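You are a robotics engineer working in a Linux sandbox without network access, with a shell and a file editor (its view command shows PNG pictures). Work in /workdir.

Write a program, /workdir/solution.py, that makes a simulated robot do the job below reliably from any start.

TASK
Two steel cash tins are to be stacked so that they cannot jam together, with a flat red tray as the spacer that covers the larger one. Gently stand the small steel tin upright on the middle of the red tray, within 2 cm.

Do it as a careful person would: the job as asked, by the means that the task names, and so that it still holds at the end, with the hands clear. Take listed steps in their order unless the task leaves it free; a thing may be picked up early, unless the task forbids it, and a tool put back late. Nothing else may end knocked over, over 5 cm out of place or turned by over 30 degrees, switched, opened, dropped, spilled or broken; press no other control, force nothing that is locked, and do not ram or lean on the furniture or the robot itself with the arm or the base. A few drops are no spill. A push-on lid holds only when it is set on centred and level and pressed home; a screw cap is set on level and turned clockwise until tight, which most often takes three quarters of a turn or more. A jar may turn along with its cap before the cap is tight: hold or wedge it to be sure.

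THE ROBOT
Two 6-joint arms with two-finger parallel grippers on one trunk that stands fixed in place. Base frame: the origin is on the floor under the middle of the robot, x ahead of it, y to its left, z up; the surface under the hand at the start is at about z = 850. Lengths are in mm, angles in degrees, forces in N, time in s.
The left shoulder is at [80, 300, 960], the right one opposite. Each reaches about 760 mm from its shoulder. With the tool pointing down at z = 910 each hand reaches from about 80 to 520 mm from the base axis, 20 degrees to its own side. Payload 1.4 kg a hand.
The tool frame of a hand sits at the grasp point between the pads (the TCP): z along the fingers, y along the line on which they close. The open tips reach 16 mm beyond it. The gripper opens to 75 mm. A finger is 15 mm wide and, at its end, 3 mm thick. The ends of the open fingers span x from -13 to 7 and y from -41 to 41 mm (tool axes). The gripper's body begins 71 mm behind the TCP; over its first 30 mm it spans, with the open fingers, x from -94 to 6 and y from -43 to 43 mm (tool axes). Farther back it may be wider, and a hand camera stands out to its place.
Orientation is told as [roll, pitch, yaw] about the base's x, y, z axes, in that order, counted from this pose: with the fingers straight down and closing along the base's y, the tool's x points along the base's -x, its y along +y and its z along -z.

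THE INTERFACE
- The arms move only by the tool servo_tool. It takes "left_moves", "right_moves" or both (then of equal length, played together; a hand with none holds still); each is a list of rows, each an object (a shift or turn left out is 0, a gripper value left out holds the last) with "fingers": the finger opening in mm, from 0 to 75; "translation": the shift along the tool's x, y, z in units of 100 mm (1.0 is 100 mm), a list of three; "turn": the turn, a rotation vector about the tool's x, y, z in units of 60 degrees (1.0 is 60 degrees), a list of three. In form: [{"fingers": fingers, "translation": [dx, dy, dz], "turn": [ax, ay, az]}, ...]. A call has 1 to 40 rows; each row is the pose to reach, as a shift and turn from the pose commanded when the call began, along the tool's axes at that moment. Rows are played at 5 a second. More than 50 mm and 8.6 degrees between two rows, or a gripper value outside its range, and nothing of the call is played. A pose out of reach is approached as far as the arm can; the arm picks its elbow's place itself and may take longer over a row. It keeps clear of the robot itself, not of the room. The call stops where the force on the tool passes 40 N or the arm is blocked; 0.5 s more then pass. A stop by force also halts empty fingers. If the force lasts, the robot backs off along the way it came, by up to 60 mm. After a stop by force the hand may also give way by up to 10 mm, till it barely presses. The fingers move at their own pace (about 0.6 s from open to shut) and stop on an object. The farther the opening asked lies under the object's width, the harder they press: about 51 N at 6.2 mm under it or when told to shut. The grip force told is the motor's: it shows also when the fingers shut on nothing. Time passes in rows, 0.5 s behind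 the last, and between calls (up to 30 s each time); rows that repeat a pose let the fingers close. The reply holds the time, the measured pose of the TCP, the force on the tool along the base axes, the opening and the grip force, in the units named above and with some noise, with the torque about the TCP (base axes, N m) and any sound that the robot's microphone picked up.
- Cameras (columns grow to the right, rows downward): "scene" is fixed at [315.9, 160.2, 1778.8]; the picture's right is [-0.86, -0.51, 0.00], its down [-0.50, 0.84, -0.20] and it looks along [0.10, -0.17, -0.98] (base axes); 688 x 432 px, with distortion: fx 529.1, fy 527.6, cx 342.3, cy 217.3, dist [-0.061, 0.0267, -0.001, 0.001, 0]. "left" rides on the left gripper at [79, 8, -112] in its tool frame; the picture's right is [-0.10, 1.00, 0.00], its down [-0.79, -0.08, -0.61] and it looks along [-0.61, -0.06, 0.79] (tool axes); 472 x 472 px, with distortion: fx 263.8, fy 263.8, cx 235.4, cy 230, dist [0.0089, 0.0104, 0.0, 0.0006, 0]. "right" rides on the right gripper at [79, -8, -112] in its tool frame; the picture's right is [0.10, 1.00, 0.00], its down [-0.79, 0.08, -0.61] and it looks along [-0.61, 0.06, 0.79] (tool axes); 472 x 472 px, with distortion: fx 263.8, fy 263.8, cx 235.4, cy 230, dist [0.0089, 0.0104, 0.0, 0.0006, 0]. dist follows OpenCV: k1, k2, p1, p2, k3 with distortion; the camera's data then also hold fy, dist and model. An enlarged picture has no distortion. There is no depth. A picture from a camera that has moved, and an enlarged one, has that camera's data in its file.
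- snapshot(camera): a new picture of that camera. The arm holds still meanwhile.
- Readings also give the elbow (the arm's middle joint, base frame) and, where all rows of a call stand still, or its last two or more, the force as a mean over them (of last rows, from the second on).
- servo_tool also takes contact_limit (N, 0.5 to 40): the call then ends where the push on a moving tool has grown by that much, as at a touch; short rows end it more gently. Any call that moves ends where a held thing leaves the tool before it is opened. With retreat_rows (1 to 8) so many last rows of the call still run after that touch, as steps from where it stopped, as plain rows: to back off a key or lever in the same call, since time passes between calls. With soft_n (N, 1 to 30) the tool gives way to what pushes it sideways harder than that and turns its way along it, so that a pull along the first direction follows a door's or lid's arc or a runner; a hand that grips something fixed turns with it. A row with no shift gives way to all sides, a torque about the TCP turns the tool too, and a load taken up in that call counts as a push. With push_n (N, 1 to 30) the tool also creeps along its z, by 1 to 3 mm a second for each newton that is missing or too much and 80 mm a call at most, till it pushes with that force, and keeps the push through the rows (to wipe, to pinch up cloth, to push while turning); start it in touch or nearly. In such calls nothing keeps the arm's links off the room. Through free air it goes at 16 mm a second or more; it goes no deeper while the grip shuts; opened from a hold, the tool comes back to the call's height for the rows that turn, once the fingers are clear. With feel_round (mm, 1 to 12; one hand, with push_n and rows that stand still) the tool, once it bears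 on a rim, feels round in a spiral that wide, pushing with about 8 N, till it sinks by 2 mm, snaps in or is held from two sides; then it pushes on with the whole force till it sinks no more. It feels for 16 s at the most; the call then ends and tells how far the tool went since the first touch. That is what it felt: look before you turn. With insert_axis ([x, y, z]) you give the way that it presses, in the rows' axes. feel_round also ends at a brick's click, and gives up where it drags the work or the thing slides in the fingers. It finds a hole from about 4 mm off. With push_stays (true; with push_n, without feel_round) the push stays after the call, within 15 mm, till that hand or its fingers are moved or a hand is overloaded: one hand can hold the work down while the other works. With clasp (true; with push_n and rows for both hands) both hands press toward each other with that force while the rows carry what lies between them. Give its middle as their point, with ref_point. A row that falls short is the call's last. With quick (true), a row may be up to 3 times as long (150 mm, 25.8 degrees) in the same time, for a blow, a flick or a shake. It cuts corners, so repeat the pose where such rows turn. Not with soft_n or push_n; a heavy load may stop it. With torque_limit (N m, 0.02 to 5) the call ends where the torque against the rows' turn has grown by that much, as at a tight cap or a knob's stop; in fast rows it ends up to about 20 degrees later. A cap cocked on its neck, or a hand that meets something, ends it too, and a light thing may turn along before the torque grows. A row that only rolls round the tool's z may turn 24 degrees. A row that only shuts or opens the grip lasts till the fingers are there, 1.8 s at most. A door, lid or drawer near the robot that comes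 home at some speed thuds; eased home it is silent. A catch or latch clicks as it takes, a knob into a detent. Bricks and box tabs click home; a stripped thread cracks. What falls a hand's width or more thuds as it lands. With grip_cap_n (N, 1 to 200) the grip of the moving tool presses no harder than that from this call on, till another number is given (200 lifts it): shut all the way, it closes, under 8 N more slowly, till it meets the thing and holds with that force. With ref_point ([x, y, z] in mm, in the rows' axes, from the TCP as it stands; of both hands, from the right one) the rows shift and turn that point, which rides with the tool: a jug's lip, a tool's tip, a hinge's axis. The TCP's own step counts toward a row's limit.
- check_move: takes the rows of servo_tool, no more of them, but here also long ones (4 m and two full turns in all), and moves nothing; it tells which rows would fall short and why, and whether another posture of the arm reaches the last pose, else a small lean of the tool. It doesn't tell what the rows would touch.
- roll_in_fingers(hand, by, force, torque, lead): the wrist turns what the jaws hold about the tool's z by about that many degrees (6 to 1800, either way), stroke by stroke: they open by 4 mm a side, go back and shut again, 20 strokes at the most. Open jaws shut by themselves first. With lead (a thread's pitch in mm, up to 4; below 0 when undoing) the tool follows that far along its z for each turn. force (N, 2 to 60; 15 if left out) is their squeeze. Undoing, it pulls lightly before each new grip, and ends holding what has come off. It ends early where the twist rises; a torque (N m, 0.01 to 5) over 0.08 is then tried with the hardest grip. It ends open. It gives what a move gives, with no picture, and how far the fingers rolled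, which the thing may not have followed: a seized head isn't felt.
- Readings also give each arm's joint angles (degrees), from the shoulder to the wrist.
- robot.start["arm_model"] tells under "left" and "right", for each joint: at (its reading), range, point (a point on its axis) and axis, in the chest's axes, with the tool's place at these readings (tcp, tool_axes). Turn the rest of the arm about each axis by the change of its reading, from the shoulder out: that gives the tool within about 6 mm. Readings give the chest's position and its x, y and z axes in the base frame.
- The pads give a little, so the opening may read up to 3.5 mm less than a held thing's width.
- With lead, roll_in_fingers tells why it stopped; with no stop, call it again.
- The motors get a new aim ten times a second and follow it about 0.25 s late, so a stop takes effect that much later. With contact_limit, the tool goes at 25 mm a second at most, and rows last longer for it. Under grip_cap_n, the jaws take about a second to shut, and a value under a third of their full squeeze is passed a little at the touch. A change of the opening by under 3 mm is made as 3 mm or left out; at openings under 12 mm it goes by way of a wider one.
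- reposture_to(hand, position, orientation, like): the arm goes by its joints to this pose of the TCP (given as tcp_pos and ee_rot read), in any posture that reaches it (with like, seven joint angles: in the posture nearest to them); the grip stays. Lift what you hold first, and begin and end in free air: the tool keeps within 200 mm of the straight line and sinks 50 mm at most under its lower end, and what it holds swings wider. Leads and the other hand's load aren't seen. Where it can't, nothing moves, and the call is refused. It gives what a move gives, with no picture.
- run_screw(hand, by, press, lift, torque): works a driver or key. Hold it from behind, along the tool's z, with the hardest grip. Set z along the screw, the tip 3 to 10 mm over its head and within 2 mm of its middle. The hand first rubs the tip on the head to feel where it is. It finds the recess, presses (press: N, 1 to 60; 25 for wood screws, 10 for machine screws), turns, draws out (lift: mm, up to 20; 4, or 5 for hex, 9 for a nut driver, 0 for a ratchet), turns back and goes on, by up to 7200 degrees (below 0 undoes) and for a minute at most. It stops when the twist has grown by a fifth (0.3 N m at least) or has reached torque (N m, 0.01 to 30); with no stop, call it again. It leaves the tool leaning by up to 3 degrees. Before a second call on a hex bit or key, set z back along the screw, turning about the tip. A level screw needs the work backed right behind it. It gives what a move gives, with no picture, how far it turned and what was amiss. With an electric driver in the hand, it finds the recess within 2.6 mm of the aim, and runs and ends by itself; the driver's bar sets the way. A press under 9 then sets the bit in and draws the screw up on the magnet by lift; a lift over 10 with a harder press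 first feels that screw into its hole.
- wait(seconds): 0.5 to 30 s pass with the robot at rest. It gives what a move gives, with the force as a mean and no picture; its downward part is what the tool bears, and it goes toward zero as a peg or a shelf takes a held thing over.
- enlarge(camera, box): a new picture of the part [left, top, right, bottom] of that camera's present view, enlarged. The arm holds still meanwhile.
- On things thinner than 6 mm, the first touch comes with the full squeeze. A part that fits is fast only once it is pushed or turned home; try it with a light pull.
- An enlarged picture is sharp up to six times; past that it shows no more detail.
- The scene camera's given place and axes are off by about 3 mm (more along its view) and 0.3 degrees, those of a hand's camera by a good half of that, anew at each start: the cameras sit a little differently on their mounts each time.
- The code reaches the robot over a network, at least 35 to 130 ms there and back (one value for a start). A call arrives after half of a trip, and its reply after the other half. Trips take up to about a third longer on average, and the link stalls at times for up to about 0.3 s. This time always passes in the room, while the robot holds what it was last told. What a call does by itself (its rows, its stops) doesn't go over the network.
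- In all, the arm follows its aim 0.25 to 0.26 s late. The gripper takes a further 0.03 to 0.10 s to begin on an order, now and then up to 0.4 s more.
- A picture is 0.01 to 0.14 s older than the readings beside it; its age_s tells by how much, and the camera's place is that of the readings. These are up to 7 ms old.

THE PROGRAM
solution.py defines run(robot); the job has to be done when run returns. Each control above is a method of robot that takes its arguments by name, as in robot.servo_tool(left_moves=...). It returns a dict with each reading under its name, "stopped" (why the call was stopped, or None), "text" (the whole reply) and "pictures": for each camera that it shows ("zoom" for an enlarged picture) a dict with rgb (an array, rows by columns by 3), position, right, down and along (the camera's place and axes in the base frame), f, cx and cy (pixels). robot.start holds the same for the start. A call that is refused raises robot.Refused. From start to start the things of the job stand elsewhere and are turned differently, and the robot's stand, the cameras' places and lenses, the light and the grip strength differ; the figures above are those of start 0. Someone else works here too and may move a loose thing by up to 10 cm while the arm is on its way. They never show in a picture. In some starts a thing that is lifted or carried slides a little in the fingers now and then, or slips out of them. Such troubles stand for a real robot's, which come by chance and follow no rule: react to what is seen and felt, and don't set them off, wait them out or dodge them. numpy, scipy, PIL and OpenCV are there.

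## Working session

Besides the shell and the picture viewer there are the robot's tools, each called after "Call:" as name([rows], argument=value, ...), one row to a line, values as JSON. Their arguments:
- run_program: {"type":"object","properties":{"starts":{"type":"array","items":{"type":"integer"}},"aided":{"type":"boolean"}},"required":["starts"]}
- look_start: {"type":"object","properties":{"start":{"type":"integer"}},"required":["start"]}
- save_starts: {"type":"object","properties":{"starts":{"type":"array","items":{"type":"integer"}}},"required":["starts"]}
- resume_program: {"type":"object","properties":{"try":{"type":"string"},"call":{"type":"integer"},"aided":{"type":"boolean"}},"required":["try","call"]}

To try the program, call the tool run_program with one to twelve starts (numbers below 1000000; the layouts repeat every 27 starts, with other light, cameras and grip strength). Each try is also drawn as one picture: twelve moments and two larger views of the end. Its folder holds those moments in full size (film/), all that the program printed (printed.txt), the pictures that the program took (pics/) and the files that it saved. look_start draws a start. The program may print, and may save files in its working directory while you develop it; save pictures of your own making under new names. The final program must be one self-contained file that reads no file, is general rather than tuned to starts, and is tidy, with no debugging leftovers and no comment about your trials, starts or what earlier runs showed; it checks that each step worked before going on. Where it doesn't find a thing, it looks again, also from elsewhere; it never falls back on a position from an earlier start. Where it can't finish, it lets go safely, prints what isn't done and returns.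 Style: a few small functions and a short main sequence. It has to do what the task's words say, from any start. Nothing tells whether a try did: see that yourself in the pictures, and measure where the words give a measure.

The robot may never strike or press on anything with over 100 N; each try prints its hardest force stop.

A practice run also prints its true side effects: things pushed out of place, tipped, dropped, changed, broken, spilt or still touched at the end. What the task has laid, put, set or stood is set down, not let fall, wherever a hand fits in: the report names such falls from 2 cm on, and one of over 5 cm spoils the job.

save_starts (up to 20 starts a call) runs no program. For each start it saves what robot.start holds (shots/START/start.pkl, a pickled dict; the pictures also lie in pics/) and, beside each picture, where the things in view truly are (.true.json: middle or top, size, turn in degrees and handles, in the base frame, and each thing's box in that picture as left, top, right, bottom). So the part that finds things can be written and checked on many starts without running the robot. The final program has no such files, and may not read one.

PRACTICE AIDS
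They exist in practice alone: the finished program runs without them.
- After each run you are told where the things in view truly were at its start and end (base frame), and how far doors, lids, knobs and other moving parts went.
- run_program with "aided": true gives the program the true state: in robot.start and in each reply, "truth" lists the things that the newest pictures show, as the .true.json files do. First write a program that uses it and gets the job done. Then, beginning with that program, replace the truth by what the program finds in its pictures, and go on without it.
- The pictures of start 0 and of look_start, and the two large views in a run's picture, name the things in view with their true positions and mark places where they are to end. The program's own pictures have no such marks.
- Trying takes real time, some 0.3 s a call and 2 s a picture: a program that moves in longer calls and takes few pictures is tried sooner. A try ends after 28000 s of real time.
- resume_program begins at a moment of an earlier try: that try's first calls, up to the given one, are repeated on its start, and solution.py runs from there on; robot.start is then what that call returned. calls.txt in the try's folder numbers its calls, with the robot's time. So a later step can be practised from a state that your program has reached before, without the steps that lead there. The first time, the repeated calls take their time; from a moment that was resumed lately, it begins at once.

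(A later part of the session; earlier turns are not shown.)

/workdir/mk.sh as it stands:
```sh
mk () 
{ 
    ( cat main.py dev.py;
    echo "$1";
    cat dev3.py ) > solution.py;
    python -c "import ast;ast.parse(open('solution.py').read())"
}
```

Call:
run_program(starts=[0,5,8,13,20])

```text
start 0: the program ran to its end; ended at 70 s after 53 calls; force stops 0; side effects: none; picture: runs/020_start0/film.png
truly, at the start (base frame, mm): cash tin middle [510.0, -90.0, 867.0], turned -90.0 degrees; cash tray middle [550.0, 100.0, 890.0], turned 0.0 degrees; coin middle [526.0, -116.0, 855.0], turned -118.0 degrees; coin middle [526.0, -90.0, 855.0], turned 8.0 degrees; hand vacuum middle [620.0, -359.0, 926.0], turned -85.0 degrees; cash tin middle [550.0, 100.0, 867.0], turned -90.0 degrees; coin middle [526.0, -64.0, 855.0], turned -136.0 degrees; humidifier dial middle [665.0, 285.0, 900.0], turned to 0.0 degrees (shut 0.0, open 120.0); dusters drawer middle [530.0, 136.0, 695.0], slid to 0.0 (shut 0.0, open 336.0); filling jug middle [707.0, 492.0, 920.0], turned 110.0 degrees; humidifier middle [770.0, 320.0, 945.0], turned -90.0 degrees; humidifier lid middle [763.0, 320.0, 1048.0], turned to -0.0 degrees (shut 0.0, open 100.0); bin bags drawer middle [530.0, 136.0, 515.0], slid to 0.0 (shut 0.0, open 336.0); kitchen scale tare button middle [714.0, -5.0, 869.0], slid to -0.0 (shut 0.0, open 2.0); cleaners cupboard door middle [406.0, -369.0, 448.0], turned to 0.0 degrees (shut 0.0, open 100.0)
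truly, at the end (base frame, mm): cash tin middle [553.0, 99.0, 905.0], turned -91.0 degrees; cash tray middle [550.0, 100.0, 890.0], turned 0.0 degrees; hand vacuum middle [620.0, -359.0, 926.0], turned -85.0 degrees; coin middle [563.0, 126.0, 893.0], turned -134.0 degrees; coin middle [569.0, 99.0, 893.0], turned 7.0 degrees; humidifier dial middle [665.0, 285.0, 900.0], turned to 0.0 degrees (shut 0.0, open 120.0); coin middle [569.0, 74.0, 893.0], turned -119.0 degrees; dusters drawer middle [530.0, 136.0, 695.0], slid to 0.0 (shut 0.0, open 336.0); kitchen scale tare button middle [714.0, -5.0, 869.0], slid to -0.0 (shut 0.0, open 2.0); filling jug middle [707.0, 492.0, 920.0], turned 110.0 degrees; cleaners cupboard door middle [406.0, -369.0, 448.0], turned to 0.0 degrees (shut 0.0, open 100.0)
truly, parts that move: humidifier dial turns from 0 (shut) to 120 (open) degrees: 0 at the start, 0 to 0 on the way, 0 at the end; dusters drawer slides from 0 (shut) to 336 (open) mm: 0 at the start, 0 to 0 on the way, 0 at the end; humidifier lid turns from 0 (shut) to 100 (open) degrees: -0 at the start, -0 to -0 on the way, -0 at the end; bin bags drawer slides from 0 (shut) to 336 (open) mm: 0 at the start, 0 to 0 on the way, 0 at the end; kitchen scale tare button slides from 0 (shut) to 2 (open) mm: -0 at the start, -0 to -0 on the way, -0 at the end; cleaners cupboard door turns from 0 (shut) to 100 (open) degrees: 0 at the start, 0 to 0 on the way, 0 at the end
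FAKE shift [ 23.5 -13.3   0. ] yaw -8.880200902622487
Done: the tin stands on the middle of the tray.

start 5: the program ran to its end; ended at 83 s after 62 calls; force stops 0; side effects: none; picture: runs/020_start5/film.png
truly, at the start (base frame, mm): cash tin middle [510.0, -90.0, 867.0], turned -90.0 degrees; cash tray middle [550.0, 100.0, 890.0], turned 0.0 degrees; coin middle [526.0, -116.0, 855.0], turned -118.0 degrees; coin middle [526.0, -90.0, 855.0], turned 8.0 degrees; hand vacuum middle [620.0, -359.0, 926.0], turned -85.0 degrees; cash tin middle [550.0, 100.0, 867.0], turned -90.0 degrees; coin middle [526.0, -64.0, 855.0], turned -136.0 degrees; humidifier dial middle [665.0, 285.0, 900.0], turned to 0.0 degrees (shut 0.0, open 120.0); dusters drawer middle [530.0, 136.0, 695.0], slid to 0.0 (shut 0.0, open 336.0); hand vacuum power button middle [627.0, -439.0, 1002.0], slid to -0.0 (shut 0.0, open 2.0); filling jug middle [707.0, 492.0, 920.0], turned 110.0 degrees; humidifier middle [770.0, 320.0, 945.0], turned -90.0 degrees; humidifier lid middle [763.0, 320.0, 1048.0], turned to -0.0 degrees (shut 0.0, open 100.0); bin bags drawer middle [530.0, 136.0, 515.0], slid to 0.0 (shut 0.0, open 336.0); kitchen scale tare button middle [714.0, -5.0, 869.0], slid to -0.0 (shut 0.0, open 2.0); cleaners cupboard door middle [406.0, -369.0, 448.0], turned to 0.0 degrees (shut 0.0, open 100.0)
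truly, at the end (base frame, mm): cash tin middle [550.0, 97.0, 905.0], turned -90.0 degrees; cash tray middle [550.0, 100.0, 890.0], turned 0.0 degrees; hand vacuum middle [620.0, -359.0, 926.0], turned -85.0 degrees; hand vacuum power button middle [627.0, -439.0, 1002.0], slid to -0.0 (shut 0.0, open 2.0); coin middle [566.0, 116.0, 893.0], turned -138.0 degrees; cash tin middle [550.0, 100.0, 867.0], turned -90.0 degrees; humidifier dial middle [665.0, 285.0, 900.0], turned to 0.0 degrees (shut 0.0, open 120.0); coin middle [565.0, 72.0, 893.0], turned 6.0 degrees; coin middle [566.0, 69.0, 895.0], turned -118.0 degrees; dusters drawer middle [530.0, 136.0, 695.0], slid to 0.0 (shut 0.0, open 336.0); kitchen scale tare button middle [714.0, -5.0, 869.0], slid to -0.0 (shut 0.0, open 2.0); filling jug middle [707.0, 492.0, 920.0], turned 110.0 degrees; cleaners cupboard door middle [406.0, -369.0, 448.0], turned to 0.0 degrees (shut 0.0, open 100.0)
truly, parts that move: humidifier dial turns from 0 (shut) to 120 (open) degrees: 0 at the start, 0 to 0 on the way, 0 at the end; dusters drawer slides from 0 (shut) to 336 (open) mm: 0 at the start, 0 to 0 on the way, 0 at the end; hand vacuum power button slides from 0 (shut) to 2 (open) mm: -0 at the start, -0 to -0 on the way, -0 at the end; humidifier lid turns from 0 (shut) to 100 (open) degrees: -0 at the start, -0 to -0 on the way, -0 at the end; bin bags drawer slides from 0 (shut) to 336 (open) mm: 0 at the start, 0 to 0 on the way, 0 at the end; kitchen scale tare button slides from 0 (shut) to 2 (open) mm: -0 at the start, -0 to -0 on the way, -0 at the end; cleaners cupboard door turns from 0 (shut) to 100 (open) degrees: 0 at the start, 0 to 0 on the way, 0 at the end
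FAKE shift [19.  26.8  0. ] yaw -7.032276575561827
Setback: the tin is not where it was expected.
Done: the tin stands on the middle of the tray.

start 8: the program ran to its end; ended at 74 s after 54 calls; force stops 0; side effects: none; picture: runs/020_start8/film.png
truly, at the start (base frame, mm): cash tin middle [510.0, -140.0, 867.0], turned -90.0 degrees; cash tray middle [550.0, 50.0, 890.0], turned 0.0 degrees; coin middle [526.0, -166.0, 855.0], turned -118.0 degrees; coin middle [526.0, -140.0, 855.0], turned 8.0 degrees; coin middle [526.0, -114.0, 855.0], turned -136.0 degrees; hand vacuum middle [620.0, -409.0, 926.0], turned -85.0 degrees; humidifier dial middle [665.0, 235.0, 900.0], turned to 0.0 degrees (shut 0.0, open 120.0); cash tin middle [550.0, 50.0, 867.0], turned -90.0 degrees; dusters drawer middle [530.0, 86.0, 695.0], slid to 0.0 (shut 0.0, open 336.0); hand vacuum power button middle [627.0, -489.0, 1002.0], slid to -0.0 (shut 0.0, open 2.0); filling jug middle [707.0, 442.0, 920.0], turned 110.0 degrees; humidifier middle [770.0, 270.0, 945.0], turned -90.0 degrees; kitchen scale tare button middle [714.0, -55.0, 869.0], slid to -0.0 (shut 0.0, open 2.0); humidifier lid middle [763.0, 270.0, 1048.0], turned to -0.0 degrees (shut 0.0, open 100.0); bin bags drawer middle [530.0, 86.0, 515.0], slid to 0.0 (shut 0.0, open 336.0)
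truly, at the end (base frame, mm): cash tin middle [550.0, 51.0, 905.0], turned -90.0 degrees; cash tray middle [550.0, 50.0, 890.0], turned 0.0 degrees; hand vacuum middle [620.0, -409.0, 926.0], turned -85.0 degrees; hand vacuum power button middle [627.0, -489.0, 1002.0], slid to -0.0 (shut 0.0, open 2.0); coin middle [566.0, 78.0, 893.0], turned -138.0 degrees; humidifier dial middle [665.0, 235.0, 900.0], turned to 0.0 degrees (shut 0.0, open 120.0); cash tin middle [550.0, 50.0, 867.0], turned -90.0 degrees; coin middle [566.0, 50.0, 893.0], turned 7.0 degrees; coin middle [566.0, 24.0, 893.0], turned -119.0 degrees; filling jug middle [707.0, 442.0, 920.0], turned 110.0 degrees; dusters drawer middle [530.0, 86.0, 695.0], slid to 0.0 (shut 0.0, open 336.0)
truly, parts that move: humidifier dial turns from 0 (shut) to 120 (open) degrees: 0 at the start, 0 to 0 on the way, 0 at the end; dusters drawer slides from 0 (shut) to 336 (open) mm: 0 at the start, 0 to 0 on the way, 0 at the end; hand vacuum power button slides from 0 (shut) to 2 (open) mm: -0 at the start, -0 to -0 on the way, -0 at the end; kitchen scale tare button slides from 0 (shut) to 2 (open) mm: -0 at the start, -0 to -0 on the way, -0 at the end; humidifier lid turns from 0 (shut) to 100 (open) degrees: -0 at the start, -0 to -0 on the way, -0 at the end; bin bags drawer slides from 0 (shut) to 336 (open) mm: 0 at the start, 0 to 0 on the way, 0 at the end
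FAKE shift [-23.1  33.5   0. ] yaw -3.227567248068765
Setback: the tin is not where it was expected.
Done: the tin stands on the middle of the tray.

start 13: the program ran to its end; ended at 72 s after 56 calls; force stops 0; side effects: none; picture: runs/020_start13/film.png
truly, at the start (base frame, mm): cash tin middle [460.0, 10.0, 867.0], turned -90.0 degrees; cash tray middle [500.0, 200.0, 890.0], turned 0.0 degrees; hand vacuum middle [570.0, -259.0, 926.0], turned -85.0 degrees; cash tin middle [500.0, 200.0, 867.0], turned -90.0 degrees; dusters drawer middle [480.0, 236.0, 695.0], slid to 0.0 (shut 0.0, open 336.0); coin middle [476.0, -16.0, 855.0], turned -118.0 degrees; coin middle [476.0, 36.0, 855.0], turned -136.0 degrees; humidifier dial middle [615.0, 385.0, 900.0], turned to 0.0 degrees (shut 0.0, open 120.0); coin middle [476.0, 10.0, 855.0], turned 8.0 degrees; kitchen scale tare button middle [664.0, 95.0, 869.0], slid to -0.0 (shut 0.0, open 2.0); bin bags drawer middle [480.0, 236.0, 515.0], slid to 0.0 (shut 0.0, open 336.0); humidifier middle [720.0, 420.0, 945.0], turned -90.0 degrees; cleaners cupboard door middle [356.0, -269.0, 448.0], turned to 0.0 degrees (shut 0.0, open 100.0); room shampoo bottle middle [830.0, -200.0, 924.0], turned -90.0 degrees
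truly, at the end (base frame, mm): cash tin middle [505.0, 201.0, 905.0], turned -89.0 degrees; cash tray middle [500.0, 200.0, 890.0], turned 0.0 degrees; hand vacuum middle [570.0, -259.0, 926.0], turned -85.0 degrees; coin middle [521.0, 227.0, 893.0], turned -135.0 degrees; cash tin middle [500.0, 200.0, 867.0], turned -90.0 degrees; coin middle [521.0, 201.0, 893.0], turned 8.0 degrees; coin middle [521.0, 175.0, 893.0], turned -118.0 degrees; humidifier dial middle [615.0, 385.0, 900.0], turned to 0.0 degrees (shut 0.0, open 120.0); dusters drawer middle [480.0, 236.0, 695.0], slid to 0.0 (shut 0.0, open 336.0); humidifier lid middle [713.0, 420.0, 1048.0], turned to -0.0 degrees (shut 0.0, open 100.0); humidifier middle [720.0, 420.0, 945.0], turned -90.0 degrees; kitchen scale tare button middle [664.0, 95.0, 869.0], slid to -0.0 (shut 0.0, open 2.0); cleaners cupboard door middle [356.0, -269.0, 448.0], turned to 0.0 degrees (shut 0.0, open 100.0); room shampoo bottle middle [830.0, -200.0, 924.0], turned -90.0 degrees; filling jug middle [657.0, 592.0, 920.0], turned 110.0 degrees
truly, parts that move: dusters drawer slides from 0 (shut) to 336 (open) mm: 0 at the start, 0 to 0 on the way, 0 at the end; humidifier dial turns from 0 (shut) to 120 (open) degrees: 0 at the start, 0 to 0 on the way, 0 at the end; kitchen scale tare button slides from 0 (shut) to 2 (open) mm: -0 at the start, -0 to -0 on the way, -0 at the end; bin bags drawer slides from 0 (shut) to 336 (open) mm: 0 at the start, 0 to 0 on the way, 0 at the end; cleaners cupboard door turns from 0 (shut) to 100 (open) degrees: 0 at the start, 0 to 0 on the way, 0 at the end; humidifier lid turns from 0 (shut) to 100 (open) degrees: -0 at the start, -0 to -0 on the way, -0 at the end
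FAKE shift [-0.3 18.6  0. ] yaw 9.009593985728856
Setback: the tin is not where it was expected.
Done: the tin stands on the middle of the tray.

start 20: the program ran to its end; ended at 77 s after 58 calls; force stops 0; side effects: none; picture: runs/020_start20/film.png
truly, at the start (base frame, mm): cash tin middle [460.0, -40.0, 867.0], turned -90.0 degrees; cash tray middle [500.0, 150.0, 890.0], turned 0.0 degrees; hand vacuum middle [570.0, -309.0, 926.0], turned -85.0 degrees; cash tin middle [500.0, 150.0, 867.0], turned -90.0 degrees; humidifier dial middle [615.0, 335.0, 900.0], turned to 0.0 degrees (shut 0.0, open 120.0); hand vacuum power button middle [577.0, -389.0, 1002.0], slid to -0.0 (shut 0.0, open 2.0); dusters drawer middle [480.0, 186.0, 695.0], slid to 0.0 (shut 0.0, open 336.0); coin middle [476.0, -66.0, 855.0], turned -118.0 degrees; coin middle [476.0, -40.0, 855.0], turned 8.0 degrees; coin middle [476.0, -14.0, 855.0], turned -136.0 degrees; humidifier middle [720.0, 370.0, 945.0], turned -90.0 degrees; filling jug middle [657.0, 542.0, 920.0], turned 110.0 degrees; humidifier lid middle [713.0, 370.0, 1048.0], turned to -0.0 degrees (shut 0.0, open 100.0); kitchen scale tare button middle [664.0, 45.0, 869.0], slid to -0.0 (shut 0.0, open 2.0); bin bags drawer middle [480.0, 186.0, 515.0], slid to 0.0 (shut 0.0, open 336.0); kitchen scale middle [750.0, 100.0, 859.0], turned -90.0 degrees
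truly, at the end (base frame, mm): cash tin middle [507.0, 149.0, 905.0], turned -90.0 degrees; cash tray middle [500.0, 150.0, 890.0], turned 0.0 degrees; hand vacuum middle [570.0, -309.0, 926.0], turned -85.0 degrees; hand vacuum power button middle [577.0, -389.0, 1002.0], slid to -0.0 (shut 0.0, open 2.0); coin middle [523.0, 175.0, 893.0], turned -137.0 degrees; cash tin middle [500.0, 150.0, 867.0], turned -90.0 degrees; coin middle [523.0, 148.0, 893.0], turned 7.0 degrees; coin middle [523.0, 122.0, 893.0], turned -119.0 degrees; humidifier dial middle [615.0, 335.0, 900.0], turned to 0.0 degrees (shut 0.0, open 120.0); dusters drawer middle [480.0, 186.0, 695.0], slid to 0.0 (shut 0.0, open 336.0); humidifier lid middle [713.0, 370.0, 1048.0], turned to -0.0 degrees (shut 0.0, open 100.0); humidifier middle [720.0, 370.0, 945.0], turned -90.0 degrees; filling jug middle [657.0, 542.0, 920.0], turned 110.0 degrees; room shampoo bottle middle [830.0, -250.0, 924.0], turned -90.0 degrees; kitchen scale tare button middle [664.0, 45.0, 869.0], slid to -0.0 (shut 0.0, open 2.0); cleaners cupboard door middle [356.0, -319.0, 448.0], turned to 0.0 degrees (shut 0.0, open 100.0)
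truly, parts that move: humidifier dial turns from 0 (shut) to 120 (open) degrees: 0 at the start, 0 to 0 on the way, 0 at the end; hand vacuum power button slides from 0 (shut) to 2 (open) mm: -0 at the start, -0 to -0 on the way, -0 at the end; dusters drawer slides from 0 (shut) to 336 (open) mm: 0 at the start, 0 to 0 on the way, 0 at the end; humidifier lid turns from 0 (shut) to 100 (open) degrees: -0 at the start, -0 to -0 on the way, -0 at the end; kitchen scale tare button slides from 0 (shut) to 2 (open) mm: -0 at the start, -0 to -0 on the way, -0 at the end; bin bags drawer slides from 0 (shut) to 336 (open) mm: 0 at the start, 0 to 0 on the way, 0 at the end; cleaners cupboard door turns from 0 (shut) to 100 (open) degrees: 0 at the start, 0 to 0 on the way, 0 at the end
FAKE shift [-65.4 -47.5   0. ] yaw -6.496147385988999
Setback: the tin is not where it was expected.
Done: the tin stands on the middle of the tray.
```

```bash
cd /workdir && . ./mk.sh && mk "MODE='drop';SALT=0;WHEN=lambda tall,far,rows: tall>4 and len(rows)>4;PART=(0.0,0.9)"
```

```text
(no output)
```

Call:
run_program(starts=[0,8,13,20])

```text
start 0: the program ran to its end; ended at 99 s after 74 calls; force stops 0; side effects: none; picture: runs/021_start0/film.png
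truly, at the start (base frame, mm): cash tin middle [510.0, -90.0, 867.0], turned -90.0 degrees; cash tray middle [550.0, 100.0, 890.0], turned 0.0 degrees; coin middle [526.0, -116.0, 855.0], turned -118.0 degrees; coin middle [526.0, -90.0, 855.0], turned 8.0 degrees; hand vacuum middle [620.0, -359.0, 926.0], turned -85.0 degrees; cash tin middle [550.0, 100.0, 867.0], turned -90.0 degrees; coin middle [526.0, -64.0, 855.0], turned -136.0 degrees; humidifier dial middle [665.0, 285.0, 900.0], turned to 0.0 degrees (shut 0.0, open 120.0); dusters drawer middle [530.0, 136.0, 695.0], slid to 0.0 (shut 0.0, open 336.0); filling jug middle [707.0, 492.0, 920.0], turned 110.0 degrees; humidifier middle [770.0, 320.0, 945.0], turned -90.0 degrees; humidifier lid middle [763.0, 320.0, 1048.0], turned to -0.0 degrees (shut 0.0, open 100.0); bin bags drawer middle [530.0, 136.0, 515.0], slid to 0.0 (shut 0.0, open 336.0); kitchen scale tare button middle [714.0, -5.0, 869.0], slid to -0.0 (shut 0.0, open 2.0); cleaners cupboard door middle [406.0, -369.0, 448.0], turned to 0.0 degrees (shut 0.0, open 100.0)
truly, at the end (base frame, mm): cash tin middle [552.0, 101.0, 905.0], turned -90.0 degrees; cash tray middle [550.0, 100.0, 890.0], turned 0.0 degrees; hand vacuum middle [620.0, -359.0, 926.0], turned -85.0 degrees; coin middle [567.0, 128.0, 893.0], turned -138.0 degrees; coin middle [567.0, 100.0, 893.0], turned 7.0 degrees; humidifier dial middle [665.0, 285.0, 900.0], turned to 0.0 degrees (shut 0.0, open 120.0); coin middle [567.0, 77.0, 893.0], turned -118.0 degrees; dusters drawer middle [530.0, 136.0, 695.0], slid to 0.0 (shut 0.0, open 336.0); kitchen scale tare button middle [714.0, -5.0, 869.0], slid to -0.0 (shut 0.0, open 2.0); filling jug middle [707.0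, 492.0, 920.0], turned 110.0 degrees; cleaners cupboard door middle [406.0, -369.0, 448.0], turned to 0.0 degrees (shut 0.0, open 100.0)
truly, parts that move: humidifier dial turns from 0 (shut) to 120 (open) degrees: 0 at the start, 0 to 0 on the way, 0 at the end; dusters drawer slides from 0 (shut) to 336 (open) mm: 0 at the start, 0 to 0 on the way, 0 at the end; humidifier lid turns from 0 (shut) to 100 (open) degrees: -0 at the start, -0 to -0 on the way, -0 at the end; bin bags drawer slides from 0 (shut) to 336 (open) mm: 0 at the start, 0 to 0 on the way, 0 at the end; kitchen scale tare button slides from 0 (shut) to 2 (open) mm: -0 at the start, -0 to -0 on the way, -0 at the end; cleaners cupboard door turns from 0 (shut) to 100 (open) degrees: 0 at the start, 0 to 0 on the way, 0 at the end
DROP 8.300000000000068 1.3038404810405553
Setback: the tin is not in the fingers.
Done: the tin stands on the middle of the tray.

start 8: the program ran to its end; ended at 80 s after 61 calls; force stops 0; side effects: none; picture: runs/021_start8/film.png
truly, at the start (base frame, mm): cash tin middle [510.0, -140.0, 867.0], turned -90.0 degrees; cash tray middle [550.0, 50.0, 890.0], turned 0.0 degrees; coin middle [526.0, -166.0, 855.0], turned -118.0 degrees; coin middle [526.0, -140.0, 855.0], turned 8.0 degrees; coin middle [526.0, -114.0, 855.0], turned -136.0 degrees; hand vacuum middle [620.0, -409.0, 926.0], turned -85.0 degrees; humidifier dial middle [665.0, 235.0, 900.0], turned to 0.0 degrees (shut 0.0, open 120.0); cash tin middle [550.0, 50.0, 867.0], turned -90.0 degrees; dusters drawer middle [530.0, 86.0, 695.0], slid to 0.0 (shut 0.0, open 336.0); hand vacuum power button middle [627.0, -489.0, 1002.0], slid to -0.0 (shut 0.0, open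 2.0); filling jug middle [707.0, 442.0, 920.0], turned 110.0 degrees; humidifier middle [770.0, 270.0, 945.0], turned -90.0 degrees; kitchen scale tare button middle [714.0, -55.0, 869.0], slid to -0.0 (shut 0.0, open 2.0); humidifier lid middle [763.0, 270.0, 1048.0], turned to -0.0 degrees (shut 0.0, open 100.0); bin bags drawer middle [530.0, 86.0, 515.0], slid to 0.0 (shut 0.0, open 336.0)
truly, at the end (base frame, mm): cash tin middle [549.0, 50.0, 905.0], turned -91.0 degrees; cash tray middle [550.0, 50.0, 890.0], turned 0.0 degrees; humidifier dial middle [665.0, 235.0, 900.0], turned to 0.0 degrees (shut 0.0, open 120.0); coin middle [565.0, 77.0, 893.0], turned -136.0 degrees; cash tin middle [550.0, 50.0, 867.0], turned -90.0 degrees; coin middle [565.0, 49.0, 893.0], turned 7.0 degrees; dusters drawer middle [530.0, 86.0, 695.0], slid to 0.0 (shut 0.0, open 336.0); coin middle [565.0, 24.0, 893.0], turned -120.0 degrees; filling jug middle [707.0, 442.0, 920.0], turned 110.0 degrees; hand vacuum middle [620.0, -409.0, 926.0], turned -85.0 degrees; hand vacuum power button middle [627.0, -489.0, 1002.0], slid to -0.0 (shut 0.0, open 2.0); humidifier middle [770.0, 270.0, 945.0], turned -90.0 degrees; humidifier lid middle [763.0, 270.0, 1048.0], turned to -0.0 degrees (shut 0.0, open 100.0); bin bags drawer middle [530.0, 86.0, 515.0], slid to 0.0 (shut 0.0, open 336.0)
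truly, parts that move: humidifier dial turns from 0 (shut) to 120 (open) degrees: 0 at the start, 0 to 0 on the way, 0 at the end; dusters drawer slides from 0 (shut) to 336 (open) mm: 0 at the start, 0 to 0 on the way, 0 at the end; hand vacuum power button slides from 0 (shut) to 2 (open) mm: -0 at the start, -0 to -0 on the way, -0 at the end; kitchen scale tare button slides from 0 (shut) to 2 (open) mm: -0 at the start, -0 to -0 on the way, -0 at the end; humidifier lid turns from 0 (shut) to 100 (open) degrees: -0 at the start, -0 to -0 on the way, -0 at the end; bin bags drawer slides from 0 (shut) to 336 (open) mm: 0 at the start, 0 to 0 on the way, 0 at the end
DROP 12.0 0.9219544457293165
Setback: the tin is not in the fingers.
Done: the tin stands on the middle of the tray.

start 13: the program ran to its end; ended at 93 s after 74 calls; force stops 0; side effects: none; picture: runs/021_start13/film.png
truly, at the start (base frame, mm): cash tin middle [460.0, 10.0, 867.0], turned -90.0 degrees; cash tray middle [500.0, 200.0, 890.0], turned 0.0 degrees; hand vacuum middle [570.0, -259.0, 926.0], turned -85.0 degrees; cash tin middle [500.0, 200.0, 867.0], turned -90.0 degrees; dusters drawer middle [480.0, 236.0, 695.0], slid to 0.0 (shut 0.0, open 336.0); coin middle [476.0, -16.0, 855.0], turned -118.0 degrees; coin middle [476.0, 36.0, 855.0], turned -136.0 degrees; humidifier dial middle [615.0, 385.0, 900.0], turned to 0.0 degrees (shut 0.0, open 120.0); coin middle [476.0, 10.0, 855.0], turned 8.0 degrees; kitchen scale tare button middle [664.0, 95.0, 869.0], slid to -0.0 (shut 0.0, open 2.0); bin bags drawer middle [480.0, 236.0, 515.0], slid to 0.0 (shut 0.0, open 336.0); humidifier middle [720.0, 420.0, 945.0], turned -90.0 degrees; cleaners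 cupboard door middle [356.0, -269.0, 448.0], turned to 0.0 degrees (shut 0.0, open 100.0); room shampoo bottle middle [830.0, -200.0, 924.0], turned -90.0 degrees
truly, at the end (base frame, mm): cash tin middle [505.0, 200.0, 905.0], turned -91.0 degrees; cash tray middle [500.0, 200.0, 890.0], turned 0.0 degrees; hand vacuum middle [570.0, -259.0, 926.0], turned -85.0 degrees; coin middle [522.0, 226.0, 893.0], turned -136.0 degrees; cash tin middle [500.0, 200.0, 867.0], turned -90.0 degrees; coin middle [522.0, 200.0, 893.0], turned 8.0 degrees; coin middle [522.0, 174.0, 893.0], turned -118.0 degrees; humidifier dial middle [615.0, 385.0, 900.0], turned to 0.0 degrees (shut 0.0, open 120.0); dusters drawer middle [480.0, 236.0, 695.0], slid to 0.0 (shut 0.0, open 336.0); humidifier lid middle [713.0, 420.0, 1048.0], turned to -0.0 degrees (shut 0.0, open 100.0); humidifier middle [720.0, 420.0, 945.0], turned -90.0 degrees; kitchen scale tare button middle [664.0, 95.0, 869.0], slid to -0.0 (shut 0.0, open 2.0); cleaners cupboard door middle [356.0, -269.0, 448.0], turned to 0.0 degrees (shut 0.0, open 100.0); room shampoo bottle middle [830.0, -200.0, 924.0], turned -90.0 degrees; filling jug middle [657.0, 592.0, 920.0], turned 110.0 degrees
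truly, parts that move: dusters drawer slides from 0 (shut) to 336 (open) mm: 0 at the start, 0 to 0 on the way, 0 at the end; humidifier dial turns from 0 (shut) to 120 (open) degrees: 0 at the start, 0 to 0 on the way, 0 at the end; kitchen scale tare button slides from 0 (shut) to 2 (open) mm: -0 at the start, -0 to -0 on the way, -0 at the end; bin bags drawer slides from 0 (shut) to 336 (open) mm: 0 at the start, 0 to 0 on the way, 0 at the end; cleaners cupboard door turns from 0 (shut) to 100 (open) degrees: 0 at the start, 0 to 0 on the way, 0 at the end; humidifier lid turns from 0 (shut) to 100 (open) degrees: -0 at the start, -0 to -0 on the way, -0 at the end
DROP 10.600000000000023 2.2825424421026663
Setback: the tin is not in the fingers.
Done: the tin stands on the middle of the tray.

start 20: the program ran to its end; ended at 95 s after 74 calls; force stops 0; side effects: none; picture: runs/021_start20/film.png
truly, at the start (base frame, mm): cash tin middle [460.0, -40.0, 867.0], turned -90.0 degrees; cash tray middle [500.0, 150.0, 890.0], turned 0.0 degrees; hand vacuum middle [570.0, -309.0, 926.0], turned -85.0 degrees; cash tin middle [500.0, 150.0, 867.0], turned -90.0 degrees; humidifier dial middle [615.0, 335.0, 900.0], turned to 0.0 degrees (shut 0.0, open 120.0); hand vacuum power button middle [577.0, -389.0, 1002.0], slid to -0.0 (shut 0.0, open 2.0); dusters drawer middle [480.0, 186.0, 695.0], slid to 0.0 (shut 0.0, open 336.0); coin middle [476.0, -66.0, 855.0], turned -118.0 degrees; coin middle [476.0, -40.0, 855.0], turned 8.0 degrees; coin middle [476.0, -14.0, 855.0], turned -136.0 degrees; humidifier middle [720.0, 370.0, 945.0], turned -90.0 degrees; filling jug middle [657.0, 542.0, 920.0], turned 110.0 degrees; humidifier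 lid middle [713.0, 370.0, 1048.0], turned to -0.0 degrees (shut 0.0, open 100.0); kitchen scale tare button middle [664.0, 45.0, 869.0], slid to -0.0 (shut 0.0, open 2.0); bin bags drawer middle [480.0, 186.0, 515.0], slid to 0.0 (shut 0.0, open 336.0); kitchen scale middle [750.0, 100.0, 859.0], turned -90.0 degrees
truly, at the end (base frame, mm): cash tin middle [504.0, 151.0, 905.0], turned -90.0 degrees; cash tray middle [500.0, 150.0, 890.0], turned 0.0 degrees; hand vacuum middle [570.0, -309.0, 926.0], turned -85.0 degrees; hand vacuum power button middle [577.0, -389.0, 1002.0], slid to -0.0 (shut 0.0, open 2.0); coin middle [520.0, 176.0, 893.0], turned -136.0 degrees; coin middle [520.0, 151.0, 893.0], turned 8.0 degrees; cash tin middle [500.0, 150.0, 867.0], turned -90.0 degrees; coin middle [520.0, 124.0, 893.0], turned -118.0 degrees; humidifier dial middle [615.0, 335.0, 900.0], turned to 0.0 degrees (shut 0.0, open 120.0); dusters drawer middle [480.0, 186.0, 695.0], slid to 0.0 (shut 0.0, open 336.0); humidifier lid middle [713.0, 370.0, 1048.0], turned to -0.0 degrees (shut 0.0, open 100.0); filling jug middle [657.0, 542.0, 920.0], turned 110.0 degrees; humidifier middle [720.0, 370.0, 945.0], turned -90.0 degrees; room shampoo bottle middle [830.0, -250.0, 924.0], turned -90.0 degrees; kitchen scale tare button middle [664.0, 45.0, 869.0], slid to -0.0 (shut 0.0, open 2.0); cleaners cupboard door middle [356.0, -319.0, 448.0], turned to 0.0 degrees (shut 0.0, open 100.0)
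truly, parts that move: humidifier dial turns from 0 (shut) to 120 (open) degrees: 0 at the start, 0 to 0 on the way, 0 at the end; hand vacuum power button slides from 0 (shut) to 2 (open) mm: -0 at the start, -0 to -0 on the way, -0 at the end; dusters drawer slides from 0 (shut) to 336 (open) mm: 0 at the start, 0 to 0 on the way, 0 at the end; humidifier lid turns from 0 (shut) to 100 (open) degrees: -0 at the start, -0 to -0 on the way, -0 at the end; kitchen scale tare button slides from 0 (shut) to 2 (open) mm: -0 at the start, -0 to -0 on the way, -0 at the end; bin bags drawer slides from 0 (shut) to 336 (open) mm: 0 at the start, 0 to 0 on the way, 0 at the end; cleaners cupboard door turns from 0 (shut) to 100 (open) degrees: 0 at the start, 0 to 0 on the way, 0 at the end
DROP 8.899999999999977 3.606937759374287
Setback: the tin is not in the fingers.
Done: the tin stands on the middle of the tray.
```

```bash
cd /workdir && . ./mk.sh && mk "MODE='drop';SALT=1;WHEN=lambda tall,far,rows: tall>40 and len(rows)>9;PART=(0.1,1.0)"
```

```text
(no output)
```

Call:
run_program(starts=[0,8,13,20,3,5])

```text
start 0: the program ran to its end; ended at 105 s after 83 calls; force stops 0; side effects: none; picture: runs/022_start0/film.png
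truly, at the start (base frame, mm): cash tin middle [510.0, -90.0, 867.0], turned -90.0 degrees; cash tray middle [550.0, 100.0, 890.0], turned 0.0 degrees; coin middle [526.0, -116.0, 855.0], turned -118.0 degrees; coin middle [526.0, -90.0, 855.0], turned 8.0 degrees; hand vacuum middle [620.0, -359.0, 926.0], turned -85.0 degrees; cash tin middle [550.0, 100.0, 867.0], turned -90.0 degrees; coin middle [526.0, -64.0, 855.0], turned -136.0 degrees; humidifier dial middle [665.0, 285.0, 900.0], turned to 0.0 degrees (shut 0.0, open 120.0); dusters drawer middle [530.0, 136.0, 695.0], slid to 0.0 (shut 0.0, open 336.0); filling jug middle [707.0, 492.0, 920.0], turned 110.0 degrees; humidifier middle [770.0, 320.0, 945.0], turned -90.0 degrees; humidifier lid middle [763.0, 320.0, 1048.0], turned to -0.0 degrees (shut 0.0, open 100.0); bin bags drawer middle [530.0, 136.0, 515.0], slid to 0.0 (shut 0.0, open 336.0); kitchen scale tare button middle [714.0, -5.0, 869.0], slid to -0.0 (shut 0.0, open 2.0); cleaners cupboard door middle [406.0, -369.0, 448.0], turned to 0.0 degrees (shut 0.0, open 100.0)
truly, at the end (base frame, mm): cash tin middle [551.0, 101.0, 905.0], turned -90.0 degrees; cash tray middle [550.0, 100.0, 890.0], turned 0.0 degrees; hand vacuum middle [620.0, -359.0, 926.0], turned -85.0 degrees; coin middle [567.0, 126.0, 893.0], turned -136.0 degrees; coin middle [567.0, 100.0, 893.0], turned 7.0 degrees; humidifier dial middle [665.0, 285.0, 900.0], turned to 0.0 degrees (shut 0.0, open 120.0); coin middle [567.0, 74.0, 893.0], turned -119.0 degrees; dusters drawer middle [530.0, 136.0, 695.0], slid to 0.0 (shut 0.0, open 336.0); kitchen scale tare button middle [714.0, -5.0, 869.0], slid to -0.0 (shut 0.0, open 2.0); filling jug middle [707.0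, 492.0, 920.0], turned 110.0 degrees; cleaners cupboard door middle [406.0, -369.0, 448.0], turned to 0.0 degrees (shut 0.0, open 100.0)
truly, parts that move: humidifier dial turns from 0 (shut) to 120 (open) degrees: 0 at the start, 0 to 0 on the way, 0 at the end; dusters drawer slides from 0 (shut) to 336 (open) mm: 0 at the start, 0 to 0 on the way, 0 at the end; humidifier lid turns from 0 (shut) to 100 (open) degrees: -0 at the start, -0 to -0 on the way, -0 at the end; bin bags drawer slides from 0 (shut) to 336 (open) mm: 0 at the start, 0 to 0 on the way, 0 at the end; kitchen scale tare button slides from 0 (shut) to 2 (open) mm: -0 at the start, -0 to -0 on the way, -0 at the end; cleaners cupboard door turns from 0 (shut) to 100 (open) degrees: 0 at the start, 0 to 0 on the way, 0 at the end
DROP 73.30000000000007 43.30565782897197
Setback: the tin is not in the fingers.
Done: the tin stands on the middle of the tray.

start 8: the program ran to its end; ended at 90 s after 68 calls; force stops 0; side effects: none; picture: runs/022_start8/film.png
truly, at the start (base frame, mm): cash tin middle [510.0, -140.0, 867.0], turned -90.0 degrees; cash tray middle [550.0, 50.0, 890.0], turned 0.0 degrees; coin middle [526.0, -166.0, 855.0], turned -118.0 degrees; coin middle [526.0, -140.0, 855.0], turned 8.0 degrees; coin middle [526.0, -114.0, 855.0], turned -136.0 degrees; hand vacuum middle [620.0, -409.0, 926.0], turned -85.0 degrees; humidifier dial middle [665.0, 235.0, 900.0], turned to 0.0 degrees (shut 0.0, open 120.0); cash tin middle [550.0, 50.0, 867.0], turned -90.0 degrees; dusters drawer middle [530.0, 86.0, 695.0], slid to 0.0 (shut 0.0, open 336.0); hand vacuum power button middle [627.0, -489.0, 1002.0], slid to -0.0 (shut 0.0, open 2.0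); filling jug middle [707.0, 442.0, 920.0], turned 110.0 degrees; humidifier middle [770.0, 270.0, 945.0], turned -90.0 degrees; kitchen scale tare button middle [714.0, -55.0, 869.0], slid to -0.0 (shut 0.0, open 2.0); humidifier lid middle [763.0, 270.0, 1048.0], turned to -0.0 degrees (shut 0.0, open 100.0); bin bags drawer middle [530.0, 86.0, 515.0], slid to 0.0 (shut 0.0, open 336.0)
truly, at the end (base frame, mm): cash tin middle [551.0, 50.0, 905.0], turned -91.0 degrees; cash tray middle [550.0, 50.0, 890.0], turned 0.0 degrees; humidifier dial middle [665.0, 235.0, 900.0], turned to 0.0 degrees (shut 0.0, open 120.0); coin middle [568.0, 74.0, 893.0], turned -137.0 degrees; cash tin middle [550.0, 50.0, 867.0], turned -90.0 degrees; coin middle [568.0, 48.0, 893.0], turned 7.0 degrees; dusters drawer middle [530.0, 86.0, 695.0], slid to 0.0 (shut 0.0, open 336.0); coin middle [567.0, 22.0, 893.0], turned -119.0 degrees; filling jug middle [707.0, 442.0, 920.0], turned 110.0 degrees; hand vacuum middle [620.0, -409.0, 926.0], turned -85.0 degrees; hand vacuum power button middle [627.0, -489.0, 1002.0], slid to -0.0 (shut 0.0, open 2.0); humidifier middle [770.0, 270.0, 945.0], turned -90.0 degrees; humidifier lid middle [763.0, 270.0, 1048.0], turned to -0.0 degrees (shut 0.0, open 100.0); bin bags drawer middle [530.0, 86.0, 515.0], slid to 0.0 (shut 0.0, open 336.0)
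truly, parts that move: humidifier dial turns from 0 (shut) to 120 (open) degrees: 0 at the start, 0 to 0 on the way, 0 at the end; dusters drawer slides from 0 (shut) to 336 (open) mm: 0 at the start, 0 to 0 on the way, 0 at the end; hand vacuum power button slides from 0 (shut) to 2 (open) mm: -0 at the start, -0 to -0 on the way, -0 at the end; kitchen scale tare button slides from 0 (shut) to 2 (open) mm: -0 at the start, -0 to -0 on the way, -0 at the end; humidifier lid turns from 0 (shut) to 100 (open) degrees: -0 at the start, -0 to -0 on the way, -0 at the end; bin bags drawer slides from 0 (shut) to 336 (open) mm: 0 at the start, 0 to 0 on the way, 0 at the end
DROP 80.39999999999998 42.59213542427751
Setback: the tin is not in the fingers.
Done: the tin stands on the middle of the tray.

start 13: the program ran to its end; ended at 91 s after 73 calls; force stops 0; side effects: none; picture: runs/022_start13/film.png
truly, at the start (base frame, mm): cash tin middle [460.0, 10.0, 867.0], turned -90.0 degrees; cash tray middle [500.0, 200.0, 890.0], turned 0.0 degrees; hand vacuum middle [570.0, -259.0, 926.0], turned -85.0 degrees; cash tin middle [500.0, 200.0, 867.0], turned -90.0 degrees; dusters drawer middle [480.0, 236.0, 695.0], slid to 0.0 (shut 0.0, open 336.0); coin middle [476.0, -16.0, 855.0], turned -118.0 degrees; coin middle [476.0, 36.0, 855.0], turned -136.0 degrees; humidifier dial middle [615.0, 385.0, 900.0], turned to 0.0 degrees (shut 0.0, open 120.0); coin middle [476.0, 10.0, 855.0], turned 8.0 degrees; kitchen scale tare button middle [664.0, 95.0, 869.0], slid to -0.0 (shut 0.0, open 2.0); bin bags drawer middle [480.0, 236.0, 515.0], slid to 0.0 (shut 0.0, open 336.0); humidifier middle [720.0, 420.0, 945.0], turned -90.0 degrees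; cleaners cupboard door middle [356.0, -269.0, 448.0], turned to 0.0 degrees (shut 0.0, open 100.0); room shampoo bottle middle [830.0, -200.0, 924.0], turned -90.0 degrees
truly, at the end (base frame, mm): cash tin middle [502.0, 200.0, 905.0], turned -90.0 degrees; cash tray middle [500.0, 200.0, 890.0], turned 0.0 degrees; hand vacuum middle [570.0, -259.0, 926.0], turned -85.0 degrees; coin middle [518.0, 225.0, 893.0], turned -137.0 degrees; coin middle [518.0, 199.0, 893.0], turned 9.0 degrees; cash tin middle [500.0, 200.0, 867.0], turned -90.0 degrees; coin middle [518.0, 174.0, 893.0], turned -119.0 degrees; humidifier dial middle [615.0, 385.0, 900.0], turned to 0.0 degrees (shut 0.0, open 120.0); dusters drawer middle [480.0, 236.0, 695.0], slid to 0.0 (shut 0.0, open 336.0); humidifier lid middle [713.0, 420.0, 1048.0], turned to -0.0 degrees (shut 0.0, open 100.0); humidifier middle [720.0, 420.0, 945.0], turned -90.0 degrees; kitchen scale tare button middle [664.0, 95.0, 869.0], slid to -0.0 (shut 0.0, open 2.0); cleaners cupboard door middle [356.0, -269.0, 448.0], turned to 0.0 degrees (shut 0.0, open 100.0); room shampoo bottle middle [830.0, -200.0, 924.0], turned -90.0 degrees; filling jug middle [657.0, 592.0, 920.0], turned 110.0 degrees
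truly, parts that move: dusters drawer slides from 0 (shut) to 336 (open) mm: 0 at the start, 0 to 0 on the way, 0 at the end; humidifier dial turns from 0 (shut) to 120 (open) degrees: 0 at the start, 0 to 0 on the way, 0 at the end; kitchen scale tare button slides from 0 (shut) to 2 (open) mm: -0 at the start, -0 to -0 on the way, -0 at the end; bin bags drawer slides from 0 (shut) to 336 (open) mm: 0 at the start, 0 to 0 on the way, 0 at the end; cleaners cupboard door turns from 0 (shut) to 100 (open) degrees: 0 at the start, 0 to 0 on the way, 0 at the end; humidifier lid turns from 0 (shut) to 100 (open) degrees: -0 at the start, -0 to -0 on the way, -0 at the end
DROP 81.80000000000007 44.7450555927691
Setback: the tin is not in the fingers.
Done: the tin stands on the middle of the tray.

start 20: the program ran to its end; ended at 88 s after 65 calls; force stops 0; side effects: none; picture: runs/022_start20/film.png
truly, at the start (base frame, mm): cash tin middle [460.0, -40.0, 867.0], turned -90.0 degrees; cash tray middle [500.0, 150.0, 890.0], turned 0.0 degrees; hand vacuum middle [570.0, -309.0, 926.0], turned -85.0 degrees; cash tin middle [500.0, 150.0, 867.0], turned -90.0 degrees; humidifier dial middle [615.0, 335.0, 900.0], turned to 0.0 degrees (shut 0.0, open 120.0); hand vacuum power button middle [577.0, -389.0, 1002.0], slid to -0.0 (shut 0.0, open 2.0); dusters drawer middle [480.0, 186.0, 695.0], slid to 0.0 (shut 0.0, open 336.0); coin middle [476.0, -66.0, 855.0], turned -118.0 degrees; coin middle [476.0, -40.0, 855.0], turned 8.0 degrees; coin middle [476.0, -14.0, 855.0], turned -136.0 degrees; humidifier middle [720.0, 370.0, 945.0], turned -90.0 degrees; filling jug middle [657.0, 542.0, 920.0], turned 110.0 degrees; humidifier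 lid middle [713.0, 370.0, 1048.0], turned to -0.0 degrees (shut 0.0, open 100.0); kitchen scale tare button middle [664.0, 45.0, 869.0], slid to -0.0 (shut 0.0, open 2.0); bin bags drawer middle [480.0, 186.0, 515.0], slid to 0.0 (shut 0.0, open 336.0); kitchen scale middle [750.0, 100.0, 859.0], turned -90.0 degrees
truly, at the end (base frame, mm): cash tin middle [505.0, 149.0, 905.0], turned -90.0 degrees; cash tray middle [500.0, 150.0, 890.0], turned 0.0 degrees; hand vacuum middle [570.0, -309.0, 926.0], turned -85.0 degrees; hand vacuum power button middle [577.0, -389.0, 1002.0], slid to -0.0 (shut 0.0, open 2.0); coin middle [520.0, 174.0, 893.0], turned -135.0 degrees; coin middle [520.0, 149.0, 893.0], turned 6.0 degrees; cash tin middle [500.0, 150.0, 867.0], turned -90.0 degrees; coin middle [520.0, 123.0, 893.0], turned -118.0 degrees; humidifier dial middle [615.0, 335.0, 900.0], turned to 0.0 degrees (shut 0.0, open 120.0); dusters drawer middle [480.0, 186.0, 695.0], slid to 0.0 (shut 0.0, open 336.0); humidifier lid middle [713.0, 370.0, 1048.0], turned to -0.0 degrees (shut 0.0, open 100.0); filling jug middle [657.0, 542.0, 920.0], turned 110.0 degrees; humidifier middle [720.0, 370.0, 945.0], turned -90.0 degrees; room shampoo bottle middle [830.0, -250.0, 924.0], turned -90.0 degrees; kitchen scale tare button middle [664.0, 45.0, 869.0], slid to -0.0 (shut 0.0, open 2.0); cleaners cupboard door middle [356.0, -319.0, 448.0], turned to 0.0 degrees (shut 0.0, open 100.0)
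truly, parts that move: humidifier dial turns from 0 (shut) to 120 (open) degrees: 0 at the start, 0 to 0 on the way, 0 at the end; hand vacuum power button slides from 0 (shut) to 2 (open) mm: -0 at the start, -0 to -0 on the way, -0 at the end; dusters drawer slides from 0 (shut) to 336 (open) mm: 0 at the start, 0 to 0 on the way, 0 at the end; humidifier lid turns from 0 (shut) to 100 (open) degrees: -0 at the start, -0 to -0 on the way, -0 at the end; kitchen scale tare button slides from 0 (shut) to 2 (open) mm: -0 at the start, -0 to -0 on the way, -0 at the end; bin bags drawer slides from 0 (shut) to 336 (open) mm: 0 at the start, 0 to 0 on the way, 0 at the end; cleaners cupboard door turns from 0 (shut) to 100 (open) degrees: 0 at the start, 0 to 0 on the way, 0 at the end
DROP 82.40000000000009 43.86034655585841
Setback: the tin is not in the fingers.
Done: the tin stands on the middle of the tray.

start 3: the program ran to its end; ended at 101 s after 80 calls; force stops 0; side effects: none; picture: runs/022_start3/film.png
truly, at the start (base frame, mm): cash tin middle [510.0, -90.0, 867.0], turned -90.0 degrees; cash tray middle [550.0, 100.0, 890.0], turned 0.0 degrees; coin middle [526.0, -116.0, 855.0], turned -118.0 degrees; coin middle [526.0, -90.0, 855.0], turned 8.0 degrees; hand vacuum middle [620.0, -359.0, 926.0], turned -85.0 degrees; cash tin middle [550.0, 100.0, 867.0], turned -90.0 degrees; coin middle [526.0, -64.0, 855.0], turned -136.0 degrees; humidifier dial middle [665.0, 285.0, 900.0], turned to 0.0 degrees (shut 0.0, open 120.0); dusters drawer middle [530.0, 136.0, 695.0], slid to 0.0 (shut 0.0, open 336.0); filling jug middle [707.0, 492.0, 920.0], turned 110.0 degrees; humidifier middle [770.0, 320.0, 945.0], turned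 -90.0 degrees; humidifier lid middle [763.0, 320.0, 1048.0], turned to -0.0 degrees (shut 0.0, open 100.0); kitchen scale tare button middle [714.0, -5.0, 869.0], slid to -0.0 (shut 0.0, open 2.0); bin bags drawer middle [530.0, 136.0, 515.0], slid to 0.0 (shut 0.0, open 336.0); cleaners cupboard door middle [406.0, -369.0, 448.0], turned to 0.0 degrees (shut 0.0, open 100.0)
truly, at the end (base frame, mm): cash tin middle [549.0, 101.0, 905.0], turned -90.0 degrees; cash tray middle [550.0, 100.0, 890.0], turned 0.0 degrees; hand vacuum middle [620.0, -359.0, 926.0], turned -85.0 degrees; coin middle [565.0, 120.0, 893.0], turned -144.0 degrees; cash tin middle [550.0, 100.0, 867.0], turned -90.0 degrees; coin middle [561.0, 86.0, 893.0], turned -117.0 degrees; coin middle [559.0, 74.0, 894.0], turned 5.0 degrees; humidifier dial middle [665.0, 285.0, 900.0], turned to 0.0 degrees (shut 0.0, open 120.0); kitchen scale tare button middle [714.0, -5.0, 869.0], slid to -0.0 (shut 0.0, open 2.0); dusters drawer middle [530.0, 136.0, 695.0], slid to 0.0 (shut 0.0, open 336.0); cleaners cupboard door middle [406.0, -369.0, 448.0], turned to 0.0 degrees (shut 0.0, open 100.0); filling jug middle [707.0, 492.0, 920.0], turned 110.0 degrees
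truly, parts that move: humidifier dial turns from 0 (shut) to 120 (open) degrees: 0 at the start, 0 to 0 on the way, 0 at the end; dusters drawer slides from 0 (shut) to 336 (open) mm: 0 at the start, 0 to 0 on the way, 0 at the end; humidifier lid turns from 0 (shut) to 100 (open) degrees: -0 at the start, -0 to -0 on the way, -0 at the end; kitchen scale tare button slides from 0 (shut) to 2 (open) mm: -0 at the start, -0 to -0 on the way, -0 at the end; bin bags drawer slides from 0 (shut) to 336 (open) mm: 0 at the start, 0 to 0 on the way, 0 at the end; cleaners cupboard door turns from 0 (shut) to 100 (open) degrees: 0 at the start, 0 to 0 on the way, 0 at the end
DROP 79.29999999999995 42.50576431497268
Setback: the tin is not in the fingers.
Done: the tin stands on the middle of the tray.

start 5: the program ran to its end; ended at 292 s after 231 calls; force stops 0; side effects: dryer tin tipped; dryer tin was dropped, not set down; cash tin was let fall 6 cm into its place; picture: runs/022_start5/film.png
truly, at the start (base frame, mm): cash tin middle [510.0, -90.0, 867.0], turned -90.0 degrees; cash tray middle [550.0, 100.0, 890.0], turned 0.0 degrees; coin middle [526.0, -116.0, 855.0], turned -118.0 degrees; coin middle [526.0, -90.0, 855.0], turned 8.0 degrees; hand vacuum middle [620.0, -359.0, 926.0], turned -85.0 degrees; cash tin middle [550.0, 100.0, 867.0], turned -90.0 degrees; coin middle [526.0, -64.0, 855.0], turned -136.0 degrees; humidifier dial middle [665.0, 285.0, 900.0], turned to 0.0 degrees (shut 0.0, open 120.0); dusters drawer middle [530.0, 136.0, 695.0], slid to 0.0 (shut 0.0, open 336.0); hand vacuum power button middle [627.0, -439.0, 1002.0], slid to -0.0 (shut 0.0, open 2.0); filling jug middle [707.0, 492.0, 920.0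], turned 110.0 degrees; humidifier middle [770.0, 320.0, 945.0], turned -90.0 degrees; humidifier lid middle [763.0, 320.0, 1048.0], turned to -0.0 degrees (shut 0.0, open 100.0); bin bags drawer middle [530.0, 136.0, 515.0], slid to 0.0 (shut 0.0, open 336.0); kitchen scale tare button middle [714.0, -5.0, 869.0], slid to -0.0 (shut 0.0, open 2.0); cleaners cupboard door middle [406.0, -369.0, 448.0], turned to 0.0 degrees (shut 0.0, open 100.0)
truly, at the end (base frame, mm): cash tin middle [494.0, 24.0, 894.0], turned -90.0 degrees; cash tray middle [550.0, 101.0, 890.0], turned 0.0 degrees; hand vacuum middle [620.0, -359.0, 926.0], turned -85.0 degrees; hand vacuum power button middle [627.0, -439.0, 1002.0], slid to -0.0 (shut 0.0, open 2.0); cash tin middle [550.0, 100.0, 867.0], turned -90.0 degrees; humidifier dial middle [665.0, 285.0, 900.0], turned to 0.0 degrees (shut 0.0, open 120.0); coin middle [510.0, 31.0, 883.0], turned 8.0 degrees; coin middle [511.0, 18.0, 864.0], turned -139.0 degrees; dusters drawer middle [530.0, 136.0, 695.0], slid to 0.0 (shut 0.0, open 336.0); filling jug middle [707.0, 492.0, 920.0], turned 110.0 degrees
truly, parts that move: humidifier dial turns from 0 (shut) to 120 (open) degrees: 0 at the start, 0 to 0 on the way, 0 at the end; dusters drawer slides from 0 (shut) to 336 (open) mm: 0 at the start, 0 to 0 on the way, 0 at the end; hand vacuum power button slides from 0 (shut) to 2 (open) mm: -0 at the start, -0 to -0 on the way, -0 at the end; humidifier lid turns from 0 (shut) to 100 (open) degrees: -0 at the start, -0 to -0 on the way, -0 at the end; bin bags drawer slides from 0 (shut) to 336 (open) mm: 0 at the start, 0 to 0 on the way, 0 at the end; kitchen scale tare button slides from 0 (shut) to 2 (open) mm: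 -0 at the start, -0 to -0 on the way, -0 at the end; cleaners cupboard door turns from 0 (shut) to 100 (open) degrees: 0 at the start, 0 to 0 on the way, 0 at the end
DROP 75.70000000000005 39.58282455813377
Setback: the tin is not in the fingers.
Setback: the tin is not to be seen.
Setback: the tin is not to be seen.
Setback: the tin is not to be seen.
Setback: the tin is not to be seen.
Setback: the tin is not to be seen.
Setback: the tin is not to be seen.
Setback: the tin is not to be seen.
Not done: the tin does not stand on the middle of the tray.
```

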